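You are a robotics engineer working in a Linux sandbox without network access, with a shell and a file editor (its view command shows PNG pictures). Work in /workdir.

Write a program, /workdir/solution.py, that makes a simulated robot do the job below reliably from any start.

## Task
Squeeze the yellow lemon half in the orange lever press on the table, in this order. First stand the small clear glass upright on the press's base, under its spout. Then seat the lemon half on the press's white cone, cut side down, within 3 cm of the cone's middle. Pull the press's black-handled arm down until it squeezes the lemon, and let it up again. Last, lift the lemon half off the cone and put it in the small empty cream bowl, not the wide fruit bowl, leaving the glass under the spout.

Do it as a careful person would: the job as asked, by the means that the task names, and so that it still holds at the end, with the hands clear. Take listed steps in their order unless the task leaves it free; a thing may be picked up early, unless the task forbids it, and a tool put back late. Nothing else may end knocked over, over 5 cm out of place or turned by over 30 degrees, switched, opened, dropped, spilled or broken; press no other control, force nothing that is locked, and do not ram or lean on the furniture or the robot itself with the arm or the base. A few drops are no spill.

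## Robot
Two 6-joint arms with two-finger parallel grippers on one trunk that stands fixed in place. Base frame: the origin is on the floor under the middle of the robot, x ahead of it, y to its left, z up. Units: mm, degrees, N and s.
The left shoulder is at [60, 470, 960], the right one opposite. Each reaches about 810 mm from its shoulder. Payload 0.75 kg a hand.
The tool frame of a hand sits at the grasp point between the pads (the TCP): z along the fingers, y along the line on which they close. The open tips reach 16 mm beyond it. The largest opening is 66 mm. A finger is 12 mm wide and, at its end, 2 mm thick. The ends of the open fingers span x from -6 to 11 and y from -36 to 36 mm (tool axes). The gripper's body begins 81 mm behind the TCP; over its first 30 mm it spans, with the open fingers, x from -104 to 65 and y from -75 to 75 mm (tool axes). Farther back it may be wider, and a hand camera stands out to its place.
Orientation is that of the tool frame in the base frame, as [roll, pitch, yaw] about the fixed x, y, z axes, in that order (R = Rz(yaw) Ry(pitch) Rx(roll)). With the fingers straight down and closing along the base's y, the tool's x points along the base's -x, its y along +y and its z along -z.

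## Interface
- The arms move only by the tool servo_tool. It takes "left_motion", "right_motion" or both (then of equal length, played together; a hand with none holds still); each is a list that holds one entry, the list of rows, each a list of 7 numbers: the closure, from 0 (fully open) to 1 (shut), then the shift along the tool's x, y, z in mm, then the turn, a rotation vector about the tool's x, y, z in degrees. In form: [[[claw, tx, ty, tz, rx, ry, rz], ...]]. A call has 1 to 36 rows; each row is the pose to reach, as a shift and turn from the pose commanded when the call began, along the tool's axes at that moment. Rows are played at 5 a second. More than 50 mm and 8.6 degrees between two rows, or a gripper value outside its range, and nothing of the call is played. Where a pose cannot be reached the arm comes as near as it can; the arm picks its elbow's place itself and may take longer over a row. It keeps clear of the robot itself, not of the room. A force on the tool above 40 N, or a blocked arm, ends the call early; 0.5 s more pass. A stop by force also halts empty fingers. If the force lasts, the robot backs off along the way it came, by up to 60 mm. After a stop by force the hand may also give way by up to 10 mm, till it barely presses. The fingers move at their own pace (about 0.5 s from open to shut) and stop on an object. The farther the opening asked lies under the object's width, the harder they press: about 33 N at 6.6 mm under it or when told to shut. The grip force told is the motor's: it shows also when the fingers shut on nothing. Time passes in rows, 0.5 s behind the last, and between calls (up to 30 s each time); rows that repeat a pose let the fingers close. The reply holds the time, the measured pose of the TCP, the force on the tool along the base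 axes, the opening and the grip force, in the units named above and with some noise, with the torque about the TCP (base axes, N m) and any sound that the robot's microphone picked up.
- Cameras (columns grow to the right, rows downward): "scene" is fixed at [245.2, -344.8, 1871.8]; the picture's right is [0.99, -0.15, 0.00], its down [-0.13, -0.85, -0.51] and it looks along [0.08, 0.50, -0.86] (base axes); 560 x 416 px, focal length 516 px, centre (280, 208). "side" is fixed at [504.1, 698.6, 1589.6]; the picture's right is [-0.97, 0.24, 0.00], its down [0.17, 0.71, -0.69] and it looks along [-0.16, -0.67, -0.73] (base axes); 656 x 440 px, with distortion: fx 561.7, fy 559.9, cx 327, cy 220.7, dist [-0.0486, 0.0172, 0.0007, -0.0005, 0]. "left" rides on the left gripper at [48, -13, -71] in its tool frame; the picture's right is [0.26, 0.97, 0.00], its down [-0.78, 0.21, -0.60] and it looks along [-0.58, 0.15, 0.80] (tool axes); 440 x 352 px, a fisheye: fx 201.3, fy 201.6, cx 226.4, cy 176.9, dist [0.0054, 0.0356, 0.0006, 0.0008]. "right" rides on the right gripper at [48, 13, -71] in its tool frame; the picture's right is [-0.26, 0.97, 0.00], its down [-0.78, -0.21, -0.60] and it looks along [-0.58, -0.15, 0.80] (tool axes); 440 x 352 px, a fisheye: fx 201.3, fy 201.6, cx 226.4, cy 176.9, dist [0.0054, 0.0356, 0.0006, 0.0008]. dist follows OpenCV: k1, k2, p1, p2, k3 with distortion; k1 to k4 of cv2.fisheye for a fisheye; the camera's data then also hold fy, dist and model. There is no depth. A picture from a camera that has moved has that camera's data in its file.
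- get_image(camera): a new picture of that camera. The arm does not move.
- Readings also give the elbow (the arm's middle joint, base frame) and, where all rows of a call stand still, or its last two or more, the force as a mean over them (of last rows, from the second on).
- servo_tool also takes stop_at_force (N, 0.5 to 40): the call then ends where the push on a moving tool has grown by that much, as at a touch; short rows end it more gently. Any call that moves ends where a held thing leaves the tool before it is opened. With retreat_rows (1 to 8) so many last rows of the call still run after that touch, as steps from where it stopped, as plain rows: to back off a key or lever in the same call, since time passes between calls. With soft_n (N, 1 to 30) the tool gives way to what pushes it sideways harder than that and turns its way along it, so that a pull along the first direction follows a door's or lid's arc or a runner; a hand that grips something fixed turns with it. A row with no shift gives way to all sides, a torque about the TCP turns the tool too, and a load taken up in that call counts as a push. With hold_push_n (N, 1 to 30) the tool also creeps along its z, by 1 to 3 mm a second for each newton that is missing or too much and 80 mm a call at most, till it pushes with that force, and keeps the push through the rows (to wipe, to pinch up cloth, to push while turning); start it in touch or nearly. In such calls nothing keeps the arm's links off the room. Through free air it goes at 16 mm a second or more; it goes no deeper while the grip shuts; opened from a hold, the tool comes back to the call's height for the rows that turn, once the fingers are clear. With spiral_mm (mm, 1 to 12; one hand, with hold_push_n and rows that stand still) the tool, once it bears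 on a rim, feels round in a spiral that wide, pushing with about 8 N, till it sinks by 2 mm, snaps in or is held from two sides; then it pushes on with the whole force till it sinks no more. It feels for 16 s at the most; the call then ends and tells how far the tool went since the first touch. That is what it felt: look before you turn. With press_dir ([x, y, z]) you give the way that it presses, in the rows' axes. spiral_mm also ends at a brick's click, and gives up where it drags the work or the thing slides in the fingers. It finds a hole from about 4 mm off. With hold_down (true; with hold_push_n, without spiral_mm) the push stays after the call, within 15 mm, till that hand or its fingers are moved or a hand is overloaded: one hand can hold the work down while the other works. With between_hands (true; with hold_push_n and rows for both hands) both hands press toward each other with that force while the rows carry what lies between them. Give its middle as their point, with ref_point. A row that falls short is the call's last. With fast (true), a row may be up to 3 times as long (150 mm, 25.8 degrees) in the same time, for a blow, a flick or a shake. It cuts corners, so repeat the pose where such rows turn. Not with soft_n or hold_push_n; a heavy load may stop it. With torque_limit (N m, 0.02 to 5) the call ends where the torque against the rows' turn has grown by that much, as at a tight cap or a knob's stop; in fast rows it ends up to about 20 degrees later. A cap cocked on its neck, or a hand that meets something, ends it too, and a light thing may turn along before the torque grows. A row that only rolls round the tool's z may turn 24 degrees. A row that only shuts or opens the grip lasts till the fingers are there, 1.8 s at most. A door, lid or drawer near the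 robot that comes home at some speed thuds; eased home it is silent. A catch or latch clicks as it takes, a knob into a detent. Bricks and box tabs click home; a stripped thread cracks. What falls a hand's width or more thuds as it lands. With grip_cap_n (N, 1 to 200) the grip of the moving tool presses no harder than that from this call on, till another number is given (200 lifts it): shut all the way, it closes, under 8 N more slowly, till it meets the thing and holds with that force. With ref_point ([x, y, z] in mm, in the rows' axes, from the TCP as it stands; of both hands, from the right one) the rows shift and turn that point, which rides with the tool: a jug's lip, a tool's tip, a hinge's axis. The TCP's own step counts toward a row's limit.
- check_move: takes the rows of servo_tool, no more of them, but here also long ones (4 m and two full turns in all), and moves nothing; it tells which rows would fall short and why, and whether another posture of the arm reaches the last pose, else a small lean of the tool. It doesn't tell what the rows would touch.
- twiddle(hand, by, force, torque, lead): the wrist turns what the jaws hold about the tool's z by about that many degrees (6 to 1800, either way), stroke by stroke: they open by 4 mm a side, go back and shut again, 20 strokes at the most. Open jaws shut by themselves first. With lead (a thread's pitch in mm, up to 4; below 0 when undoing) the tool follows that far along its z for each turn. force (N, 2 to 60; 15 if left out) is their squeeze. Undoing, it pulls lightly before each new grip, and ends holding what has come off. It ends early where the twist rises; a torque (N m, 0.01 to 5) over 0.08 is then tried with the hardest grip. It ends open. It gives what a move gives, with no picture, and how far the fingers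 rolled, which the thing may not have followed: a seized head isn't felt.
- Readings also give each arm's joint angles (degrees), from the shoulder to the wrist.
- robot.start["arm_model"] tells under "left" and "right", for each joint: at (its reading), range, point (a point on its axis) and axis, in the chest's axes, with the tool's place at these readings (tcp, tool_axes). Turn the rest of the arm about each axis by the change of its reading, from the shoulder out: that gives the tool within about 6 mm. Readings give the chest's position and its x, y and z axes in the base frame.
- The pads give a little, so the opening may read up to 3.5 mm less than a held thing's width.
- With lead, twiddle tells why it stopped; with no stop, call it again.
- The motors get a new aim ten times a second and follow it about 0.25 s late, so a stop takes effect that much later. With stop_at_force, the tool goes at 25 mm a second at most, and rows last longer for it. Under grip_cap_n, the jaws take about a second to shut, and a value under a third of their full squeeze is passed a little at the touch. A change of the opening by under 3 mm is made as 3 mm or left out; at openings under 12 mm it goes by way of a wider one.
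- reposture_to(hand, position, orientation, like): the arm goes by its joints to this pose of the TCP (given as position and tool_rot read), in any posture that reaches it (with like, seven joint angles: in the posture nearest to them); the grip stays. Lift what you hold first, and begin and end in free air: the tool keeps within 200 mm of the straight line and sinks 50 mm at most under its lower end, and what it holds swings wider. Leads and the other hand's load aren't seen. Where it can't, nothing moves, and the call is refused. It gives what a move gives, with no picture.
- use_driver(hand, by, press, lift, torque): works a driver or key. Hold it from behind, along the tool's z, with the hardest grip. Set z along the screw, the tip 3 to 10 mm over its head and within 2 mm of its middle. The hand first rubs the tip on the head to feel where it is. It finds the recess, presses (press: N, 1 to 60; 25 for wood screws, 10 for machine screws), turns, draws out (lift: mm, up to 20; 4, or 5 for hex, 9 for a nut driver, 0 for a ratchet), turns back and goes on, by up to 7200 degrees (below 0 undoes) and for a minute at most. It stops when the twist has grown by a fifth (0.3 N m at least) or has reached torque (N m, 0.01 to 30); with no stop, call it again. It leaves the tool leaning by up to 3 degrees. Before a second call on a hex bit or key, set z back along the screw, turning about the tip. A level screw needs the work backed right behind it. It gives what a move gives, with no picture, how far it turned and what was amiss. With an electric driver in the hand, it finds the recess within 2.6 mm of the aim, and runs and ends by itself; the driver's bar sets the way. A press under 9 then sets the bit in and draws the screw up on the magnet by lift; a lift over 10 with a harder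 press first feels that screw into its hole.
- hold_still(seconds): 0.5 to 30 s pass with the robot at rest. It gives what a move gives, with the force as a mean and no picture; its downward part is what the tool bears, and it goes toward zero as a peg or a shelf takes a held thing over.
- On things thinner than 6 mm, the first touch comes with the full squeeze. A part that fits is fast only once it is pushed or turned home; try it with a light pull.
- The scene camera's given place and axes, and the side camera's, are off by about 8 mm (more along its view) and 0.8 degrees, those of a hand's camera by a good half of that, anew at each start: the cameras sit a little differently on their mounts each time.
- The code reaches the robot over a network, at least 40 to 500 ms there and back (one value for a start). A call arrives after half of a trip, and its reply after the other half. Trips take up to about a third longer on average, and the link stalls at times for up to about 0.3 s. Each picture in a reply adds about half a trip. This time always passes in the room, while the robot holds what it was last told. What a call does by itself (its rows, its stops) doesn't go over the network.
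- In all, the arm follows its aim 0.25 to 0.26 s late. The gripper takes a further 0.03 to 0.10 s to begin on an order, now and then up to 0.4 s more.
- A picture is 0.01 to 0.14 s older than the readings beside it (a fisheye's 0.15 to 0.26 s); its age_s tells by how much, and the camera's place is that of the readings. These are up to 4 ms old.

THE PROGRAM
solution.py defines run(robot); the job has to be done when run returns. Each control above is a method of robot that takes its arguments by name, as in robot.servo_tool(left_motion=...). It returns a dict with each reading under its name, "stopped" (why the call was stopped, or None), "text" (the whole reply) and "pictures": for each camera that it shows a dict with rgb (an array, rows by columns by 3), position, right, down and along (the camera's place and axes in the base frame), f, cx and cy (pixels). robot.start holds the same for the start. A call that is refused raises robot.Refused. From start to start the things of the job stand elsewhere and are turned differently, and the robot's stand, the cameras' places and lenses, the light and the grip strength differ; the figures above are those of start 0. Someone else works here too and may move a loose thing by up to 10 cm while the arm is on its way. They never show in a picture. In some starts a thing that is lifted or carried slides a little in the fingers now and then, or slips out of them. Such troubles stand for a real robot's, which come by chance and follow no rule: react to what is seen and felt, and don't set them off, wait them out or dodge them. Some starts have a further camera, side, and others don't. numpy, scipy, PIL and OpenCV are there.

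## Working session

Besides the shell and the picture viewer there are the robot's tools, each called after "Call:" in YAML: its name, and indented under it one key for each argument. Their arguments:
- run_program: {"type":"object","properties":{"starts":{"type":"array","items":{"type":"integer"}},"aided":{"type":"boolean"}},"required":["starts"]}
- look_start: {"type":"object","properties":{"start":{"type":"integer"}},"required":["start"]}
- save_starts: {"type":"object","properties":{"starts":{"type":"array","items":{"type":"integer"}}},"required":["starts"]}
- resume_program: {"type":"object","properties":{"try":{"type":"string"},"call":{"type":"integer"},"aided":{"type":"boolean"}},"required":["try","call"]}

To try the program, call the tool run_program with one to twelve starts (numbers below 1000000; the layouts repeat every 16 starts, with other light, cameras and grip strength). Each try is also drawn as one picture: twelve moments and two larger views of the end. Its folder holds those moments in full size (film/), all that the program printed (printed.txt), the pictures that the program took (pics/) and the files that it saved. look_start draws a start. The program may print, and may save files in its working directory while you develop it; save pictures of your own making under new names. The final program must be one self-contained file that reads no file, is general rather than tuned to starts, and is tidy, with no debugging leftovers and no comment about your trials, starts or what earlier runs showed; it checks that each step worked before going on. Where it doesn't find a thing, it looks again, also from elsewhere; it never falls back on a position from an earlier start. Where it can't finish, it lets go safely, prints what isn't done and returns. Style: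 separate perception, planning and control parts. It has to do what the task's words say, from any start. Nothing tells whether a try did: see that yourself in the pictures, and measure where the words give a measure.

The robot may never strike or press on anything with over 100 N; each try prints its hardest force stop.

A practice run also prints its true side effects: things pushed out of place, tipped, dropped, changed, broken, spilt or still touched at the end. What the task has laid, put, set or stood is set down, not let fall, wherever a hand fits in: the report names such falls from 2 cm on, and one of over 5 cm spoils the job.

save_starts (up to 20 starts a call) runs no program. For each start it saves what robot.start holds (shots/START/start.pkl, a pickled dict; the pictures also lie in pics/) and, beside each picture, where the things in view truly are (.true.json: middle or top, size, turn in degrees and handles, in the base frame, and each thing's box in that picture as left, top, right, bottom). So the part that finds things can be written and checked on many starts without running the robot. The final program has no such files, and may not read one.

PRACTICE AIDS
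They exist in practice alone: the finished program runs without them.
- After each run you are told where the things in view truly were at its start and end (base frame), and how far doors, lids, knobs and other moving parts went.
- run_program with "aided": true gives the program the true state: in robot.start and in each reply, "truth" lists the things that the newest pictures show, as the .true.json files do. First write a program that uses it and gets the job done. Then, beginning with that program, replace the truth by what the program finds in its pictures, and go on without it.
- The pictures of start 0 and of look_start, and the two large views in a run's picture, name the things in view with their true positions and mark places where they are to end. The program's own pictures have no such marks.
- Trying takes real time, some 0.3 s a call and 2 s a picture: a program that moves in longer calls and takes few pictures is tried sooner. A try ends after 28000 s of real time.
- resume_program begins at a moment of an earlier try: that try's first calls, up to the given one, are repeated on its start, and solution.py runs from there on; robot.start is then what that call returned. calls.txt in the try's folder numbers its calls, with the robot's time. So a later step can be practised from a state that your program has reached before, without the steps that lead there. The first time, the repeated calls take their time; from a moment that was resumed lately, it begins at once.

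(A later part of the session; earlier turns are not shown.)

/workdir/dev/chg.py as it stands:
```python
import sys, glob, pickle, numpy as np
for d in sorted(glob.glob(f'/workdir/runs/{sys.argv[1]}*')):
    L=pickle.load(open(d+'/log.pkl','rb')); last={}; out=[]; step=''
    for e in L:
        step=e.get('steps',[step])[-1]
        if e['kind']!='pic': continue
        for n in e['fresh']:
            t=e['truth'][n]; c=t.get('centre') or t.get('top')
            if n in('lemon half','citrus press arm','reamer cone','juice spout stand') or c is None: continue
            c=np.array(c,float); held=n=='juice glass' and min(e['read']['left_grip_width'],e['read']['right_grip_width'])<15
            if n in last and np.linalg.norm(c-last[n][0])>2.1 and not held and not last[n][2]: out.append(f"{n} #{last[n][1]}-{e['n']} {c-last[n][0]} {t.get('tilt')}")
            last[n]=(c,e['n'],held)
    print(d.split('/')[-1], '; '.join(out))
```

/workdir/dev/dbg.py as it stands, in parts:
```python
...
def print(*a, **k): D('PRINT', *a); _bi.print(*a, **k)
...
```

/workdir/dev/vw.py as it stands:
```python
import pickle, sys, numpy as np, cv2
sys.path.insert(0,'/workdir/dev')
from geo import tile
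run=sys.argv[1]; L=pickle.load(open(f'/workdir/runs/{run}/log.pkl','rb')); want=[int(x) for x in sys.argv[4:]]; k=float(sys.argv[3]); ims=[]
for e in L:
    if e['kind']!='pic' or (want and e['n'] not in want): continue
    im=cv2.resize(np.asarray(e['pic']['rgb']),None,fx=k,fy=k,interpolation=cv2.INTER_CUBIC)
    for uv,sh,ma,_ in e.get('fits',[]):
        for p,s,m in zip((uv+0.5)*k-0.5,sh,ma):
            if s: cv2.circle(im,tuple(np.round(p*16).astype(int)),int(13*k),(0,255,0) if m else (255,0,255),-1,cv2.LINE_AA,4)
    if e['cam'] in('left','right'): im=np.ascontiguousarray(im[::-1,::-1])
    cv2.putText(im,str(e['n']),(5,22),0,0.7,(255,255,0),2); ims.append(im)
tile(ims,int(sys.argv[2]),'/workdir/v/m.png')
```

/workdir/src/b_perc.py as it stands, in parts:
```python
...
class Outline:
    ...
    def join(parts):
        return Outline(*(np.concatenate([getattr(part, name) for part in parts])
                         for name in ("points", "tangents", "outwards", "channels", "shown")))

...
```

Call:
run_program:
  starts: [16,23,25,27,28,17,20,26,29,30,31,22]
  aided: true

```text
start 16: the program ran to its end; ended at 264 s after 118 calls; force stops 0; side effects: none; picture: runs/015_start16/film.png
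truly, at the start (base frame, mm): juice glass middle [418.0, -98.0, 790.0], turned -31.0 degrees; juice spout stand top [373.0, 100.0, 760.0], turned -90.0 degrees; lemon half middle [287.0, -57.0, 763.0], turned -178.0 degrees; citrus press middle [451.0, 100.0, 858.0], turned -90.0 degrees; citrus press arm middle [528.0, 100.0, 1098.0], turned to -0.0 degrees (shut 0.0, open 78.0); dessert bowl middle [402.0, 258.0, 771.0], turned 82.0 degrees; carrot baby food jar lid middle [330.0, 510.0, 808.0], turned -90.0 degrees; carrot baby food jar middle [330.0, 510.0, 778.0], turned -90.0 degrees; toddler spoon middle [330.0, 400.0, 748.0], turned 102.0 degrees; letter block middle [330.0, -290.0, 765.0], turned 90.0 degrees
truly, at the end (base frame, mm): juice glass middle [387.0, 103.0, 806.0], turned -10.0 degrees; juice spout stand top [373.0, 100.0, 760.0], turned -90.0 degrees; lemon half middle [398.0, 259.0, 772.0], turned -40.0 degrees; citrus press middle [451.0, 100.0, 858.0], turned -90.0 degrees; citrus press arm middle [528.0, 100.0, 1098.0], turned to -0.0 degrees (shut 0.0, open 78.0); dessert bowl middle [402.0, 258.0, 771.0], turned 82.0 degrees; carrot baby food jar lid middle [330.0, 510.0, 808.0], turned -90.0 degrees; carrot baby food jar middle [330.0, 510.0, 778.0], turned -90.0 degrees; toddler spoon middle [330.0, 400.0, 748.0], turned 102.0 degrees; letter block middle [330.0, -290.0, 765.0], turned 90.0 degrees
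truly, parts that move: citrus press arm turns from 0 (shut) to 78 (open) degrees: -0 at the start, -0 to 62.9 on the way, -0 at the end; reamer cone slides from 0 (shut) to 4 (open) mm: -0 at the start, -0 to 4 on the way, -0 at the end; left table drawer slides from 0 (shut) to 260 (open) mm: 0 at the start, 0 to 0 on the way, 0 at the end; nook window sash slides from 0 (shut) to 470 (open) mm: -0 at the start, -0 to -0 on the way, -0 at the end
look_around: the bowl is not where it was
cpu 62 calls 118

start 23: the program ran to its end; ended at 427 s after 184 calls; force stops 0; side effects: none; picture: runs/015_start23/film.png
truly, at the start (base frame, mm): juice glass middle [408.0, 29.0, 790.0], turned -110.0 degrees; juice spout stand top [373.0, 200.0, 760.0], turned -90.0 degrees; lemon half middle [295.0, 44.0, 763.0], turned 69.0 degrees; citrus press middle [451.0, 200.0, 858.0], turned -90.0 degrees; citrus press arm middle [528.0, 200.0, 1098.0], turned to -0.0 degrees (shut 0.0, open 78.0); dessert bowl middle [339.0, 364.0, 771.0], turned 76.0 degrees; carrot baby food jar lid middle [330.0, 610.0, 808.0], turned -90.0 degrees; reamer cone middle [490.0, 200.0, 914.0], slid to -0.0 (shut 0.0, open 4.0); toddler spoon middle [330.0, 500.0, 748.0], turned 102.0 degrees; carrot baby food jar middle [330.0, 610.0, 778.0], turned -90.0 degrees
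truly, at the end (base frame, mm): juice glass middle [379.0, 204.0, 806.0], turned -79.0 degrees; juice spout stand top [373.0, 200.0, 760.0], turned -90.0 degrees; lemon half middle [335.0, 366.0, 772.0], turned 159.0 degrees; citrus press middle [451.0, 200.0, 858.0], turned -90.0 degrees; citrus press arm middle [528.0, 200.0, 1098.0], turned to -0.0 degrees (shut 0.0, open 78.0); dessert bowl middle [339.0, 364.0, 771.0], turned 76.0 degrees; carrot baby food jar lid middle [330.0, 610.0, 808.0], turned -90.0 degrees; reamer cone middle [490.0, 200.0, 914.0], slid to -0.0 (shut 0.0, open 4.0); carrot baby food jar middle [330.0, 610.0, 778.0], turned -90.0 degrees; toddler spoon middle [330.0, 500.0, 748.0], turned 102.0 degrees
truly, parts that move: citrus press arm turns from 0 (shut) to 78 (open) degrees: -0 at the start, -0 to 62.9 on the way, -0 at the end; reamer cone slides from 0 (shut) to 4 (open) mm: -0 at the start, -0 to 4 on the way, -0 at the end; left table drawer slides from 0 (shut) to 260 (open) mm: 0 at the start, 0 to 0 on the way, 0 at the end; nook window sash slides from 0 (shut) to 470 (open) mm: -0 at the start, -0 to -0 on the way, -0 at the end
seat_lemon: the lemon could not be centred on the cone
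cpu 99 calls 184

start 25: the program ran to its end; ended at 232 s after 101 calls; force stops 0; side effects: none; picture: runs/015_start25/film.png
truly, at the start (base frame, mm): juice glass middle [473.0, -101.0, 790.0], turned 103.0 degrees; juice spout stand top [423.0, 100.0, 760.0], turned -90.0 degrees; lemon half middle [313.0, 24.0, 763.0], turned -117.0 degrees; citrus press middle [501.0, 100.0, 858.0], turned -90.0 degrees; citrus press arm middle [578.0, 100.0, 1098.0], turned to -0.0 degrees (shut 0.0, open 78.0); dessert bowl middle [333.0, 290.0, 771.0], turned -86.0 degrees; carrot baby food jar lid middle [380.0, 510.0, 808.0], turned -90.0 degrees; carrot baby food jar middle [380.0, 510.0, 778.0], turned -90.0 degrees; toddler spoon middle [380.0, 400.0, 748.0], turned 102.0 degrees; letter block middle [380.0, -290.0, 765.0], turned 90.0 degrees
truly, at the end (base frame, mm): juice glass middle [421.0, 105.0, 806.0], turned 162.0 degrees; juice spout stand top [423.0, 100.0, 760.0], turned -90.0 degrees; lemon half middle [333.0, 291.0, 770.0], turned -100.0 degrees; citrus press middle [501.0, 100.0, 858.0], turned -90.0 degrees; citrus press arm middle [578.0, 100.0, 1098.0], turned to -0.0 degrees (shut 0.0, open 78.0); dessert bowl middle [333.0, 290.0, 771.0], turned -86.0 degrees; carrot baby food jar lid middle [380.0, 510.0, 808.0], turned -90.0 degrees; carrot baby food jar middle [380.0, 510.0, 778.0], turned -90.0 degrees; toddler spoon middle [380.0, 400.0, 748.0], turned 102.0 degrees; letter block middle [380.0, -290.0, 765.0], turned 90.0 degrees
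truly, parts that move: citrus press arm turns from 0 (shut) to 78 (open) degrees: -0 at the start, -0 to 63 on the way, -0 at the end; reamer cone slides from 0 (shut) to 4 (open) mm: -0 at the start, -0 to 4 on the way, -0 at the end; left table drawer slides from 0 (shut) to 260 (open) mm: 0 at the start, 0 to 0 on the way, 0 at the end; nook window sash slides from 0 (shut) to 470 (open) mm: -0 at the start, -0 to -0 on the way, -0 at the end
cpu 38 calls 101

start 27: the program ran to its end; ended at 409 s after 160 calls; force stops 0; side effects: none; picture: runs/015_start27/film.png
truly, at the start (base frame, mm): juice glass middle [487.0, -121.0, 790.0], turned -175.0 degrees; juice spout stand top [423.0, 100.0, 760.0], turned -90.0 degrees; lemon half middle [417.0, -28.0, 763.0], turned -17.0 degrees; citrus press middle [501.0, 100.0, 858.0], turned -90.0 degrees; citrus press arm middle [578.0, 100.0, 1098.0], turned to -0.0 degrees (shut 0.0, open 78.0); dessert bowl middle [464.0, 261.0, 771.0], turned 75.0 degrees; carrot baby food jar lid middle [380.0, 510.0, 808.0], turned -90.0 degrees; carrot baby food jar middle [380.0, 510.0, 778.0], turned -90.0 degrees; toddler spoon middle [380.0, 400.0, 748.0], turned 102.0 degrees; letter block middle [380.0, -290.0, 765.0], turned 90.0 degrees
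truly, at the end (base frame, mm): juice glass middle [426.0, 104.0, 806.0], turned -78.0 degrees; juice spout stand top [423.0, 100.0, 760.0], turned -90.0 degrees; lemon half middle [461.0, 260.0, 772.0], turned -35.0 degrees; citrus press middle [501.0, 100.0, 858.0], turned -90.0 degrees; citrus press arm middle [578.0, 100.0, 1098.0], turned to -0.0 degrees (shut 0.0, open 78.0); dessert bowl middle [464.0, 261.0, 771.0], turned 75.0 degrees; carrot baby food jar lid middle [380.0, 510.0, 808.0], turned -90.0 degrees; carrot baby food jar middle [380.0, 510.0, 778.0], turned -90.0 degrees; toddler spoon middle [380.0, 400.0, 748.0], turned 102.0 degrees; letter block middle [380.0, -290.0, 765.0], turned 90.0 degrees
truly, parts that move: citrus press arm turns from 0 (shut) to 78 (open) degrees: -0 at the start, -0 to 63 on the way, -0 at the end; reamer cone slides from 0 (shut) to 4 (open) mm: -0 at the start, -0 to 4 on the way, -0 at the end; right table drawer slides from 0 (shut) to 260 (open) mm: 0 at the start, 0 to 0 on the way, 0 at the end; left table drawer slides from 0 (shut) to 260 (open) mm: 0 at the start, 0 to 0 on the way, 0 at the end; nook window sash slides from 0 (shut) to 470 (open) mm: -0 at the start, -0 to -0 on the way, -0 at the end
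stand_glass: the left arm was stopped: stopped in row 8 (left hand): the held thing left the tool; the commanded pose is now the measured one
stand_glass: the glass is not where it was
cpu 115 calls 160

start 28: the program ran to its end; ended at 224 s after 104 calls; force stops 0; side effects: none; picture: runs/015_start28/film.png
truly, at the start (base frame, mm): juice glass middle [467.0, -83.0, 790.0], turned -83.0 degrees; juice spout stand top [423.0, 100.0, 760.0], turned -90.0 degrees; lemon half middle [371.0, -25.0, 763.0], turned 111.0 degrees; citrus press middle [501.0, 100.0, 858.0], turned -90.0 degrees; citrus press arm middle [578.0, 100.0, 1098.0], turned to -0.0 degrees (shut 0.0, open 78.0); dessert bowl middle [326.0, 273.0, 771.0], turned 13.0 degrees; carrot baby food jar lid middle [380.0, 510.0, 808.0], turned -90.0 degrees; carrot baby food jar middle [380.0, 510.0, 778.0], turned -90.0 degrees; toddler spoon middle [380.0, 400.0, 748.0], turned 102.0 degrees; letter block middle [380.0, -290.0, 765.0], turned 90.0 degrees
truly, at the end (base frame, mm): juice glass middle [419.0, 97.0, 806.0], turned -57.0 degrees; juice spout stand top [423.0, 100.0, 760.0], turned -90.0 degrees; lemon half middle [326.0, 274.0, 770.0], turned 41.0 degrees; citrus press middle [501.0, 100.0, 858.0], turned -90.0 degrees; citrus press arm middle [578.0, 100.0, 1098.0], turned to -0.0 degrees (shut 0.0, open 78.0); dessert bowl middle [326.0, 273.0, 771.0], turned 13.0 degrees; carrot baby food jar lid middle [380.0, 510.0, 808.0], turned -90.0 degrees; carrot baby food jar middle [380.0, 510.0, 778.0], turned -90.0 degrees; toddler spoon middle [380.0, 400.0, 748.0], turned 102.0 degrees; letter block middle [380.0, -290.0, 765.0], turned 90.0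 degrees
truly, parts that move: citrus press arm turns from 0 (shut) to 78 (open) degrees: -0 at the start, -0 to 62.8 on the way, -0 at the end; reamer cone slides from 0 (shut) to 4 (open) mm: -0 at the start, -0 to 4 on the way, -0 at the end; left table drawer slides from 0 (shut) to 260 (open) mm: 0 at the start, 0 to 0 on the way, 0 at the end; nook window sash slides from 0 (shut) to 470 (open) mm: -0 at the start, -0 to -0 on the way, -0 at the end
cpu 47 calls 104

start 17: the program ran to its end; ended at 198 s after 96 calls; force stops 0; side effects: none; picture: runs/015_start17/film.png
truly, at the start (base frame, mm): juice glass middle [481.0, 16.0, 790.0], turned -41.0 degrees; juice spout stand top [423.0, 150.0, 760.0], turned -90.0 degrees; lemon half middle [307.0, -32.0, 763.0], turned -4.0 degrees; citrus press middle [501.0, 150.0, 858.0], turned -90.0 degrees; citrus press arm middle [578.0, 150.0, 1098.0], turned to -0.0 degrees (shut 0.0, open 78.0); dessert bowl middle [385.0, 321.0, 771.0], turned -103.0 degrees; carrot baby food jar lid middle [380.0, 560.0, 808.0], turned -90.0 degrees; carrot baby food jar middle [380.0, 560.0, 778.0], turned -90.0 degrees; toddler spoon middle [380.0, 450.0, 748.0], turned 102.0 degrees
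truly, at the end (base frame, mm): juice glass middle [421.0, 158.0, 806.0], turned -25.0 degrees; juice spout stand top [423.0, 150.0, 760.0], turned -90.0 degrees; lemon half middle [383.0, 323.0, 771.0], turned 39.0 degrees; citrus press middle [501.0, 150.0, 858.0], turned -90.0 degrees; citrus press arm middle [578.0, 150.0, 1098.0], turned to -0.0 degrees (shut 0.0, open 78.0); dessert bowl middle [385.0, 321.0, 771.0], turned -103.0 degrees; carrot baby food jar lid middle [380.0, 560.0, 808.0], turned -90.0 degrees; carrot baby food jar middle [380.0, 560.0, 778.0], turned -90.0 degrees; toddler spoon middle [380.0, 450.0, 748.0], turned 102.0 degrees
truly, parts that move: citrus press arm turns from 0 (shut) to 78 (open) degrees: -0 at the start, -0 to 62.9 on the way, -0 at the end; reamer cone slides from 0 (shut) to 4 (open) mm: -0 at the start, -0 to 4 on the way, -0 at the end; left table drawer slides from 0 (shut) to 260 (open) mm: 0 at the start, 0 to 0 on the way, 0 at the end; nook window sash slides from 0 (shut) to 470 (open) mm: -0 at the start, -0 to -0 on the way, -0 at the end
cpu 44 calls 96

start 20: the program ran to its end; ended at 240 s after 112 calls; force stops 0; side effects: none; picture: runs/015_start20/film.png
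truly, at the start (base frame, mm): juice glass middle [420.0, -39.0, 790.0], turned 37.0 degrees; juice spout stand top [411.0, 109.0, 760.0], turned -93.0 degrees; lemon half middle [316.0, -77.0, 763.0], turned 99.0 degrees; citrus press middle [489.0, 106.0, 858.0], turned -93.0 degrees; citrus press arm middle [566.0, 102.0, 1098.0], turned to -0.0 degrees (shut 0.0, open 78.0); dessert bowl middle [333.0, 269.0, 771.0], turned -102.0 degrees; carrot baby food jar lid middle [330.0, 510.0, 808.0], turned -90.0 degrees; carrot baby food jar middle [330.0, 510.0, 778.0], turned -90.0 degrees; toddler spoon middle [330.0, 400.0, 748.0], turned 102.0 degrees; letter block middle [330.0, -290.0, 765.0], turned 90.0 degrees
truly, at the end (base frame, mm): juice glass middle [409.0, 112.0, 806.0], turned 43.0 degrees; juice spout stand top [411.0, 110.0, 760.0], turned -93.0 degrees; lemon half middle [331.0, 270.0, 771.0], turned 136.0 degrees; citrus press middle [489.0, 106.0, 858.0], turned -93.0 degrees; citrus press arm middle [566.0, 102.0, 1098.0], turned to -0.0 degrees (shut 0.0, open 78.0); dessert bowl middle [333.0, 269.0, 771.0], turned -102.0 degrees; carrot baby food jar lid middle [330.0, 510.0, 808.0], turned -90.0 degrees; carrot baby food jar middle [330.0, 510.0, 778.0], turned -90.0 degrees; toddler spoon middle [330.0, 400.0, 748.0], turned 102.0 degrees; letter block middle [330.0, -290.0, 765.0], turned 90.0 degrees
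truly, parts that move: citrus press arm turns from 0 (shut) to 78 (open) degrees: -0 at the start, -0 to 63 on the way, -0 at the end; reamer cone slides from 0 (shut) to 4 (open) mm: -0 at the start, -0 to 4 on the way, -0 at the end; nook window sash slides from 0 (shut) to 470 (open) mm: -0 at the start, -0 to -0 on the way, -0 at the end
cpu 57 calls 112

start 26: the program ran to its end; ended at 208 s after 94 calls; force stops 0; side effects: none; picture: runs/015_start26/film.png
truly, at the start (base frame, mm): juice glass middle [475.0, -80.0, 790.0], turned 96.0 degrees; juice spout stand top [484.0, 133.0, 760.0], turned -84.0 degrees; lemon half middle [326.0, 20.0, 763.0], turned 163.0 degrees; citrus press middle [561.0, 141.0, 858.0], turned -84.0 degrees; citrus press arm middle [637.0, 149.0, 1098.0], turned to -0.0 degrees (shut 0.0, open 78.0); dessert bowl middle [475.0, 334.0, 771.0], turned -94.0 degrees; carrot baby food jar lid middle [380.0, 560.0, 808.0], turned -90.0 degrees; carrot baby food jar middle [380.0, 560.0, 778.0], turned -90.0 degrees; toddler spoon middle [380.0, 450.0, 748.0], turned 102.0 degrees
truly, at the end (base frame, mm): juice glass middle [484.0, 135.0, 806.0], turned 116.0 degrees; juice spout stand top [484.0, 133.0, 760.0], turned -84.0 degrees; lemon half middle [471.0, 335.0, 772.0], turned -129.0 degrees; citrus press middle [561.0, 141.0, 858.0], turned -84.0 degrees; citrus press arm middle [637.0, 149.0, 1098.0], turned to -0.0 degrees (shut 0.0, open 78.0); dessert bowl middle [475.0, 334.0, 771.0], turned -94.0 degrees; carrot baby food jar lid middle [380.0, 560.0, 808.0], turned -90.0 degrees; carrot baby food jar middle [380.0, 560.0, 778.0], turned -90.0 degrees; toddler spoon middle [380.0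, 450.0, 748.0], turned 102.0 degrees
truly, parts that move: citrus press arm turns from 0 (shut) to 78 (open) degrees: -0 at the start, -0 to 62.9 on the way, -0 at the end; reamer cone slides from 0 (shut) to 4 (open) mm: -0 at the start, -0 to 4 on the way, -0 at the end; nook window sash slides from 0 (shut) to 470 (open) mm: -0 at the start, -0 to -0 on the way, -0 at the end
cpu 45 calls 94

start 29: the program ran to its end; ended at 215 s after 102 calls; force stops 0; side effects: none; picture: runs/015_start29/film.png
truly, at the start (base frame, mm): juice glass middle [463.0, 0.0, 790.0], turned -158.0 degrees; juice spout stand top [423.0, 150.0, 760.0], turned -90.0 degrees; lemon half middle [286.0, 29.0, 763.0], turned 90.0 degrees; citrus press middle [501.0, 150.0, 858.0], turned -90.0 degrees; citrus press arm middle [578.0, 150.0, 1098.0], turned to -0.0 degrees (shut 0.0, open 78.0); dessert bowl middle [436.0, 313.0, 771.0], turned 179.0 degrees; carrot baby food jar lid middle [380.0, 560.0, 808.0], turned -90.0 degrees; carrot baby food jar middle [380.0, 560.0, 778.0], turned -90.0 degrees; toddler spoon middle [380.0, 450.0, 748.0], turned 102.0 degrees
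truly, at the end (base frame, mm): juice glass middle [418.0, 149.0, 806.0], turned -159.0 degrees; juice spout stand top [423.0, 150.0, 760.0], turned -90.0 degrees; lemon half middle [433.0, 315.0, 772.0], turned 133.0 degrees; citrus press middle [501.0, 150.0, 858.0], turned -90.0 degrees; citrus press arm middle [578.0, 150.0, 1098.0], turned to -0.0 degrees (shut 0.0, open 78.0); dessert bowl middle [436.0, 313.0, 771.0], turned 179.0 degrees; carrot baby food jar lid middle [380.0, 560.0, 808.0], turned -90.0 degrees; carrot baby food jar middle [380.0, 560.0, 778.0], turned -90.0 degrees; toddler spoon middle [380.0, 450.0, 748.0], turned 102.0 degrees
truly, parts that move: citrus press arm turns from 0 (shut) to 78 (open) degrees: -0 at the start, -0 to 62.9 on the way, -0 at the end; reamer cone slides from 0 (shut) to 4 (open) mm: -0 at the start, -0 to 4 on the way, -0 at the end; left table drawer slides from 0 (shut) to 260 (open) mm: 0 at the start, 0 to 0 on the way, 0 at the end; right table drawer slides from 0 (shut) to 260 (open) mm: 0 at the start, 0 to 0 on the way, 0 at the end; nook window sash slides from 0 (shut) to 470 (open) mm: -0 at the start, -0 to -0 on the way, -0 at the end
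cpu 49 calls 102

start 30: the program ran to its end; ended at 273 s after 120 calls; force stops 0; side effects: none; picture: runs/015_start30/film.png
truly, at the start (base frame, mm): juice glass middle [419.0, 82.0, 790.0], turned 8.0 degrees; juice spout stand top [485.0, 267.0, 760.0], turned -100.0 degrees; lemon half middle [300.0, 131.0, 763.0], turned 176.0 degrees; citrus press middle [562.0, 253.0, 858.0], turned -100.0 degrees; citrus press arm middle [638.0, 240.0, 1098.0], turned to -0.0 degrees (shut 0.0, open 78.0); dessert bowl middle [395.0, 421.0, 771.0], turned -3.0 degrees; carrot baby food jar lid middle [380.0, 660.0, 808.0], turned -90.0 degrees; toddler spoon middle [380.0, 550.0, 748.0], turned 102.0 degrees; carrot baby food jar middle [380.0, 660.0, 778.0], turned -90.0 degrees; reamer cone middle [601.0, 247.0, 914.0], slid to -0.0 (shut 0.0, open 4.0)
truly, at the end (base frame, mm): juice glass middle [483.0, 273.0, 806.0], turned -30.0 degrees; juice spout stand top [486.0, 266.0, 760.0], turned -100.0 degrees; lemon half middle [393.0, 421.0, 771.0], turned -69.0 degrees; citrus press middle [562.0, 253.0, 858.0], turned -100.0 degrees; citrus press arm middle [638.0, 240.0, 1098.0], turned to -0.0 degrees (shut 0.0, open 78.0); dessert bowl middle [395.0, 421.0, 771.0], turned -3.0 degrees; carrot baby food jar lid middle [380.0, 660.0, 808.0], turned -90.0 degrees; toddler spoon middle [380.0, 550.0, 748.0], turned 102.0 degrees; carrot baby food jar middle [380.0, 660.0, 778.0], turned -90.0 degrees; reamer cone middle [601.0, 246.0, 914.0], slid to -0.0 (shut 0.0, open 4.0)
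truly, parts that move: citrus press arm turns from 0 (shut) to 78 (open) degrees: -0 at the start, -0 to 63.4 on the way, -0 at the end; reamer cone slides from 0 (shut) to 4 (open) mm: -0 at the start, -0 to 4 on the way, -0 at the end; left table drawer slides from 0 (shut) to 260 (open) mm: 0 at the start, 0 to 0 on the way, 0 at the end; nook window sash slides from 0 (shut) to 470 (open) mm: -0 at the start, -0 to -0 on the way, -0 at the end
cpu 95 calls 120

start 31: the program ran to its end; ended at 228 s after 98 calls; force stops 0; side effects: none; picture: runs/015_start31/film.png
truly, at the start (base frame, mm): juice glass middle [487.0, -65.0, 790.0], turned 1.0 degrees; juice spout stand top [423.0, 150.0, 760.0], turned -90.0 degrees; lemon half middle [291.0, 87.0, 763.0], turned 125.0 degrees; citrus press middle [501.0, 150.0, 858.0], turned -90.0 degrees; citrus press arm middle [578.0, 150.0, 1098.0], turned to -0.0 degrees (shut 0.0, open 78.0); dessert bowl middle [360.0, 308.0, 771.0], turned -79.0 degrees; carrot baby food jar lid middle [380.0, 560.0, 808.0], turned -90.0 degrees; carrot baby food jar middle [380.0, 560.0, 778.0], turned -90.0 degrees; toddler spoon middle [380.0, 450.0, 748.0], turned 102.0 degrees
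truly, at the end (base frame, mm): juice glass middle [428.0, 147.0, 806.0], turned 6.0 degrees; juice spout stand top [423.0, 150.0, 760.0], turned -90.0 degrees; lemon half middle [360.0, 309.0, 770.0], turned 171.0 degrees; citrus press middle [501.0, 150.0, 858.0], turned -90.0 degrees; citrus press arm middle [578.0, 150.0, 1098.0], turned to -0.0 degrees (shut 0.0, open 78.0); dessert bowl middle [360.0, 308.0, 771.0], turned -79.0 degrees; carrot baby food jar lid middle [380.0, 560.0, 808.0], turned -90.0 degrees; carrot baby food jar middle [380.0, 560.0, 778.0], turned -90.0 degrees; toddler spoon middle [380.0, 450.0, 748.0], turned 102.0 degrees
truly, parts that move: citrus press arm turns from 0 (shut) to 78 (open) degrees: -0 at the start, -0 to 62.9 on the way, -0 at the end; reamer cone slides from 0 (shut) to 4 (open) mm: -0 at the start, -0 to 4 on the way, -0 at the end; left table drawer slides from 0 (shut) to 260 (open) mm: 0 at the start, 0 to 0 on the way, 0 at the end; right table drawer slides from 0 (shut) to 260 (open) mm: 0 at the start, 0 to 0 on the way, 0 at the end; nook window sash slides from 0 (shut) to 470 (open) mm: -0 at the start, -0 to -0 on the way, -0 at the end
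cpu 46 calls 98

start 22: the program ran to its end; ended at 244 s after 111 calls; force stops 0; side effects: none; picture: runs/015_start22/film.png
truly, at the start (base frame, mm): juice glass middle [480.0, -183.0, 790.0], turned 31.0 degrees; juice spout stand top [396.0, 58.0, 760.0], turned -91.0 degrees; lemon half middle [295.0, -183.0, 763.0], turned 95.0 degrees; citrus press middle [474.0, 56.0, 858.0], turned -91.0 degrees; citrus press arm middle [551.0, 55.0, 1098.0], turned to -0.0 degrees (shut 0.0, open 78.0); dessert bowl middle [388.0, 234.0, 771.0], turned 89.0 degrees; carrot baby food jar lid middle [380.0, 460.0, 808.0], turned -90.0 degrees; carrot baby food jar middle [380.0, 460.0, 778.0], turned -90.0 degrees; letter block middle [380.0, -340.0, 765.0], turned 90.0 degrees; toddler spoon middle [380.0, 350.0, 748.0], turned 102.0 degrees
truly, at the end (base frame, mm): juice glass middle [395.0, 52.0, 806.0], turned 13.0 degrees; juice spout stand top [396.0, 58.0, 760.0], turned -91.0 degrees; lemon half middle [384.0, 238.0, 773.0], turned 127.0 degrees; citrus press middle [474.0, 56.0, 858.0], turned -91.0 degrees; citrus press arm middle [551.0, 55.0, 1098.0], turned to -0.0 degrees (shut 0.0, open 78.0); dessert bowl middle [388.0, 234.0, 771.0], turned 89.0 degrees; carrot baby food jar lid middle [380.0, 460.0, 808.0], turned -90.0 degrees; carrot baby food jar middle [380.0, 460.0, 778.0], turned -90.0 degrees; letter block middle [380.0, -340.0, 765.0], turned 90.0 degrees; toddler spoon middle [380.0, 350.0, 748.0], turned 102.0 degrees
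truly, parts that move: citrus press arm turns from 0 (shut) to 78 (open) degrees: -0 at the start, -0 to 62.8 on the way, -0 at the end; reamer cone slides from 0 (shut) to 4 (open) mm: -0 at the start, -0 to 4 on the way, -0 at the end; right table drawer slides from 0 (shut) to 260 (open) mm: 0 at the start, 0 to 0 on the way, 0 at the end; left table drawer slides from 0 (shut) to 260 (open) mm: 0 at the start, 0 to 0 on the way, 0 at the end; nook window sash slides from 0 (shut) to 470 (open) mm: -0 at the start, -0 to -0 on the way, -0 at the end
cpu 45 calls 111
```

```bash
cd /workdir/dev; python3 chg.py 015 | cut -c1-260; grep -v "^  #.* [lr] \|view press" ../runs/015_start27/dbg.txt | head -60 | cut -c1-200
```

```text
015_start16 letter block #17-19 [25. 65.  0.] 0; letter block #30-32 [-25. -65.   0.] 0; apple #30-40 [120. 219.  -7.] 7; apple #55-57 [-120. -219.    7.] 7; letter block #55-57 [25. 65.  0.] 0; crayon #38-59 [ 1. 80.  0.] 1; letter block #69-74 [-25. -65.   0
015_start17 letter block #12-14 [25. 65.  0.] 0; crayon #12-25 [ 1. 80.  0.] 1; letter block #18-25 [-25. -65.   0.] 0; crayon #25-28 [ -1. -80.   0.] 0; crayon #34-36 [ 1. 80.  0.] 1; letter block #34-36 [25. 65.  0.] 0; letter block #83-85 [-25.  65.   0.] 0
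015_start20 crayon #12-14 [ 1. 80.  0.] 1; letter block #14-16 [25. 65.  0.] 0; letter block #16-23 [-25. -65.   0.] 0; crayon #16-25 [ -1. -80.   0.] 0; crayon #31-35 [ 1. 80.  0.] 1; letter block #33-35 [25. 65.  0.] 0; letter block #59-64 [-25. -65.   0.] 0
015_start22 crayon #15-17 [ 1. 80.  0.] 1; crayon #21-32 [ -1. -80.   0.] 0; letter block #40-42 [25. 65.  0.] 0; crayon #38-44 [ 1. 80.  0.] 1; letter block #42-44 [-25.  65.   0.] 0; letter block #58-63 [ 25. -65.   0.] 0; letter block #63-65 [-25. -65.   0.
015_start23 juice glass #5-8 [-35.  54.   0.] 0; letter block #19-21 [25. 65.  0.] 0; letter block #25-32 [-25. -65.   0.] 0; crayon #63-65 [ 1. 80.  0.] 1; letter block #63-65 [25. 65.  0.] 0; letter block #171-173 [-21.  65.   0.] 0
015_start25 letter block #12-14 [25. 65.  0.] 0; letter block #18-25 [-25. -65.   0.] 0; crayon #12-27 [ 1. 80.  0.] 1; crayon #27-29 [ -1. -41.   0.] 1; crayon #29-33 [  0. -39.   0.] 0; letter block #33-35 [25. 65.  0.] 0; crayon #33-37 [ 1. 80.  0.] 1; lett
015_start26 crayon #12-14 [ 1. 80.  0.] 1; letter block #12-14 [25. 65.  0.] 0; crayon #18-27 [ -1. -41.   0.] 1; letter block #25-27 [-25. -65.   0.] 0; crayon #27-29 [  0. -39.   0.] 0; crayon #33-35 [ 1. 80.  0.] 1; letter block #33-35 [25. 65.  0.] 0; cray
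015_start27 juice glass #8-16 [45. 32.  1.] 2; crayon #36-48 [ 0. 39.  0.] 1; letter block #52-54 [25. 65.  0.] 0; letter block #58-65 [-25. -65.   0.] 0; crayon #52-67 [  0. -39.   0.] 0; crayon #73-75 [ 0. 39.  0.] 1; crayon #81-83 [  0. -39.   0.] 0; crayon
015_start28 crayon #12-14 [ 0. 39.  0.] 1; crayon #18-25 [ 1. 41.  0.] 1; crayon #25-27 [ -1. -80.   0.] 0; letter block #33-35 [25. 65.  0.] 0; crayon #33-37 [ 1. 80.  0.] 1; letter block #51-56 [-25. -65.   0.] 0; letter block #76-79 [25. 65.  0.] 0; letter 
015_start29 crayon #12-14 [ 1. 80.  0.] 1; letter block #16-18 [25. 65.  0.] 0; letter block #18-25 [-25. -65.   0.] 0; crayon #27-29 [ -1. -41.   0.] 1; letter block #33-35 [25. 65.  0.] 0; crayon #33-37 [ 1. 41.  0.] 1; letter block #35-37 [-25.  65.   0.] 0
015_start30 letter block #3-5 [   0. -130.    0.] 0; letter block #12-14 [25. 65.  0.] 0; crayon #12-18 [ 1. 79.  0.] 1; letter block #18-25 [-25.  65.   0.] 0; crayon #18-27 [ -1. -40.   0.] 1; juice glass #25-27 [24. 19.  0.] 0; letter block #25-27 [   0. -1
015_start31 letter block #12-14 [25. 65.  0.] 0; letter block #25-27 [-25. -65.   0.] 0; crayon #12-29 [ 1. 80.  0.] 1; letter block #33-35 [25. 65.  0.] 0; letter block #35-37 [-25.  65.   0.] 0; letter block #45-50 [ 25. -65.   0.] 0; letter block #73-75 [-2
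STEP look_around
  #1 picture scene
     locate glass 0/0 shift=[0. 0. 0.] -> None | true [487.0, -121.0, 790.0] tilt 0
     locate lemon 29/34 shift=[5.3 0.5 0. ] -> [425.3 -16.5 745. ] | true [417.0, -28.0, 763.0] tilt 0 err [ 0.1 -0.3  0. ]
     locate bowl 48/48 shift=[-1.7 -2.4  0.3] -> [473.  271.7 745. ] | true [464.0, 261.0, 771.0] tilt 0 err [-2.1 -0.7 -0.3]
END look_around True press [549.4 110.6 745. ] glass [ 495. -119.  745.] lemon [425.3 -16.5 745. ] bowl [473.  271.7 745. ]
STEP stand_glass
PLAN plan_glass_pick 0.16 tilt 46 y 32 az -30
PLAN plan_glass_pick 0.21 tilt 38 y 32 az 80
PLAN plan_glass_pick 0.55 tilt 46 y -32 az 10
PLAN plan_glass_pick 0.64 tilt 46 y 32 az -40
PLAN plan_glass_pick 0.64 tilt 46 y 32 az -40
     locate glass 51/76 shift=[ 6.8 11.9 -0.5] -> [ 501.8 -107.1  745. ] | true [487.0, -121.0, 790.0] tilt 0 err [7.5 2.8 0. ]
     locate glass 36/61 shift=[ 0.   1.  -1.4] -> [ 501.8 -106.1  745. ] | true [487.0, -121.0, 790.0] tilt 0 err [7.5 3.8 0. ]
PLAN plan_glass_carry 0.69 tilt 46 y 32 az -20
PRINT stand_glass: the left arm was stopped: stopped in row 8 (left hand): the held thing left the tool; the commanded pose is now the measured one
STEP stand_glass
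PLAN plan_glass_pick 0.11 tilt 46 y 32 az -40
PLAN plan_glass_pick 0.21 tilt 38 y 32 az 10
PLAN plan_glass_pick 0.55 tilt 46 y -32 az 20
PLAN plan_glass_pick 0.68 tilt 46 y 32 az -30
PLAN plan_glass_pick 0.68 tilt 46 y 32 az -30
     locate glass 13/76 shift=[17.8 -6.   0.5] -> None | true [532.0, -89.0, 791.0] tilt 2
     locate glass 7/76 shift=[ 9.5 -4.1  0.1] -> None | true [532.0, -89.0, 791.0] tilt 2
     locate glass 8/76 shift=[12.4 13.8 -0.2] -> None | true [532.0, -89.0, 791.0] tilt 2
     locate glass 9/72 shift=[-11.1  -9.7   0.1] -> None | true [532.0, -89.0, 791.0] tilt 2
PRINT stand_glass: the glass is not where it was
STEP find_again glass
  #21 picture scene
END find_again None press [549.4 110.6 745. ] glass [531. -80. 745.] lemon [425.3 -16.5 745. ] bowl [473.  271.7 745. ]
STEP stand_glass
PLAN plan_glass_pick 0.08 tilt 46 y 32 az -20
PLAN plan_glass_pick 0.10 tilt 38 y 32 az 100
PLAN plan_glass_pick 0.55 tilt 46 y -32 az 20
PLAN plan_glass_pick 0.62 tilt 46 y -32 az -50
PLAN plan_glass_pick 0.62 tilt 46 y -32 az -50
     locate glass 34/76 shift=[9.7 8.8 0. ] -> [540.7 -71.2 745. ] | true [532.0, -89.0, 791.0] tilt 2 err [ 1.1  7.1 -1. ]
     locate glass 35/77 shift=[ 1.4 -0.1  0.5] -> [542.1 -71.3 745. ] | true [532.0, -89.0, 791.0] tilt 2 err [ 2.5  7.  -1. ]
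PLAN plan_glass_carry 0.62 tilt 46 y -32 az 0
     locate glass 59/76 shift=[ 3.9 -0.8 -0. ] -> [322.1  19.5 745. ] | true [310.0, 7.0, 790.0] tilt 0 err [ 3.6 -0.3  0. ]
END stand_glass False press [549.4 110.6 745. ] glass [322.1  19.5 745. ] lemon [425.3 -16.5 745. ] bowl [473.  271.7 745. ]
STEP stand_glass
PLAN plan_glass_pick 0.55 tilt 46 y 32 az 20
PLAN plan_glass_pick 0.55 tilt 46 y 32 az 20
     locate glass 57/77 shift=[-2.8  1.3  1. ] -> [319.3  20.8 745. ] | true [310.0, 7.0, 790.0] tilt 0 err [0.8 0.9 0. ]
     locate glass 40/63 shift=[ 2.4  1.7 -0.6] -> [321.7  22.5 745. ] | true [310.0, 7.0, 790.0] tilt 0 err [3.1 2.6 0. ]
PLAN plan_glass_carry 0.55 tilt 46 y 32 az 20
     locate glass 59/76 shift=[3.1 7.1 1.2] -> [435.4 117.1 760.5] | true [426.0, 104.0, 806.0] tilt 0 err [-0.1  1.4 -0.5]
END stand_glass True press [549.4 110.6 745. ] glass [435.4 117.1 760.5] lemon [425.3 -16.5 745. ] bowl [473.  271.7 745. ]
STEP seat_lemon
PLAN plan_lemon_pick 0.60 tilt 44 y 0 az 10
PLAN plan_lemon_pick 0.60 tilt 44 y 0 az 10
     locate lemon 55/55 shift=[1.4 0.3 0.2] -> [426.7 -16.2 745. ] | true [417.0, -28.0, 763.0] tilt 0 err [ 1.5 -0.   0. ]
     locate lemon 54/54 shift=[-0.8  0.5 -0.5] -> [425.9 -15.6 745. ] | true [417.0, -28.0, 763.0] tilt 0 err [0.8 0.5 0. ]
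     lemon_pose x1 3/44 None | true [411.0, -31.0, 779.0] tilt 28
     lemon_pose x1 47/49 held [17.3  0.9 25.6] lean f/l [-29.1   0.4] vs cone f/l/u [-146.6 -104.7 -172.1] | true [411.0, -31.0, 779.0] tilt 28 err [ 1.3  1.4 -0.7]
STEP _shift_lemon
PLAN plan_lemon_pick 0.57 tilt 48 y 0 az -80
PLAN plan_lemon_pick 0.62 tilt 48 y 0 az -85
PLAN plan_lemon_pick 0.60 tilt 48 y 0 az -80
```

```bash
cd /workdir/dev; cat > chg.py <<'EOF'
import sys, glob; from rl import *
for d in sorted(glob.glob(f'/workdir/runs/{sys.argv[1]}_*')):
    run=d.split('/')[-1]; L=log(run); last={}; o=[]; held=False; since={}
    for n,e in L.items():
        if e['kind']=='move':
            if min(e['read']['left_grip_width'],e['read']['right_grip_width'])<64 and max(e['read']['left_grip_force'],e['read']['right_grip_force'])>3: last={k:v for k,v in last.items() if k in('dessert bowl','citrus press')}
            continue
        for k in e['fresh']&{'juice glass','lemon half','dessert bowl','citrus press'}:
            t=e['truth'][k]; c=np.array(t['centre'])
            if k in last and np.linalg.norm(c-last[k][0])>4: o.append(f"{k} #{last[k][1]}-{n} {c-last[k][0]} {t['tilt']}")
            last[k]=c,n
    print(run,'; '.join(o))
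EOF
python3 chg.py 015; sed -n '/carry_glass.grip/,/PRINT/p' ../runs/015_start27/dbg.txt | head -8 | cut -c1-200; sed -n '/STEP seat_lemon/,/STEP _shift/p' ../runs/015_start27/dbg.txt | head -16 | cut -c1-200;  python3 vw.py 015_start27 4 1.05 8 12 16 18 24 65 67 69
```

```text
015_start16 
015_start17 
015_start20 
015_start22 
015_start23 juice glass #5-8 [-35.  54.   0.] 0
015_start25 
015_start26 
015_start27 
015_start28 
015_start29 
015_start30 juice glass #25-27 [24. 19.  0.] 0
015_start31 
  #10 t=42.3 l carry_glass.grip r6 p=[509.6, -93.5, 838.7] F=[-9.8, 14.7, 3.1] w=7.0 gf=28.4  
  #11 t=45.3 l carry_glass.move r9 p=[509.0, -91.6, 896.3] F=[-7.2, 11.5, -0.5] w=0.0 gf=25.5 STOP stopped in row 8 (left hand): the held thing left the tool; the commanded pose is now the measured on
  #12 t=46.9 l _stand_glass.open_to r3 p=[508.3, -91.6, 895.4] F=[-14.0, 19.2, -2.3] w=17.0 gf=0.0  
  #13 t=49.3 l _stand_glass.move r8 p=[479.4, -61.2, 954.3] F=[16.1, -21.9, -0.4] w=17.0 gf=0.0  
  #14 t=51.0 l _stand_glass.open_to r3 p=[478.5, -61.2, 954.0] F=[7.7, -8.7, -4.3] w=65.9 gf=0.0  
PRINT stand_glass: the left arm was stopped: stopped in row 8 (left hand): the held thing left the tool; the commanded pose is now the measured one
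  #28 t=119.9 l carry_glass.grip r6 p=[506.5, -104.3, 841.5] F=[-5.2, 7.9, 2.9] w=5.9 gf=30.4  
  #29 t=122.5 l carry_glass.move r9 p=[504.0, -101.4, 890.2] F=[1.7, -1.1, -10.2] w=5.8 gf=29.1  
STEP seat_lemon
PLAN plan_lemon_pick 0.60 tilt 44 y 0 az 10
PLAN plan_lemon_pick 0.60 tilt 44 y 0 az 10
  #66 t=203.1 l _come_near.travel r11 p=[353.2, -39.5, 849.6] F=[-6.6, 24.2, 2.9] w=65.9 gf=0.1  
  #67 view press=True 41/44 new=[-1.5  0.2  0.9 -0.2  0.   0.2] tool=[367.  -27.5 851.8]
     locate lemon 55/55 shift=[1.4 0.3 0.2] -> [426.7 -16.2 745. ] | true [417.0, -28.0, 763.0] tilt 0 err [ 1.5 -0.   0. ]
  #68 t=206.1 l _come_near.move r6 p=[389.0, -33.1, 794.4] F=[-9.7, 21.6, 5.3] w=65.9 gf=0.1  
  #69 view press=True 23/28 new=[-0.5  0.2  0.3 -0.1  0.  -0. ] tool=[401.8 -21.  796. ]
     locate lemon 54/54 shift=[-0.8  0.5 -0.5] -> [425.9 -15.6 745. ] | true [417.0, -28.0, 763.0] tilt 0 err [0.8 0.5 0. ]
  #70 t=209.4 l take_lemon.move r7 p=[409.8, -28.7, 761.0] F=[-10.0, 21.8, 7.2] w=65.9 gf=0.1  
  #71 t=211.8 l take_lemon.grip r6 p=[411.5, -30.1, 760.8] F=[-5.4, 11.7, 4.4] w=55.0 gf=16.8  
  #72 t=214.3 l take_lemon.move r6 p=[411.7, -30.2, 791.2] F=[2.5, -4.8, -7.1] w=49.9 gf=17.8  
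  #73 view press=True 19/24 new=[ 0.  -0.3 -0.5 -0.1 -0.1 -0. ] tool=[423.9 -18.2 793.1]
     lemon_pose x1 3/44 None | true [411.0, -31.0, 779.0] tilt 28
     lemon_pose x1 47/49 held [17.3  0.9 25.6] lean f/l [-29.1   0.4] vs cone f/l/u [-146.6 -104.7 -172.1] | true [411.0, -31.0, 779.0] tilt 28 err [ 1.3  1.4 -0.7]
STEP _shift_lemon
```

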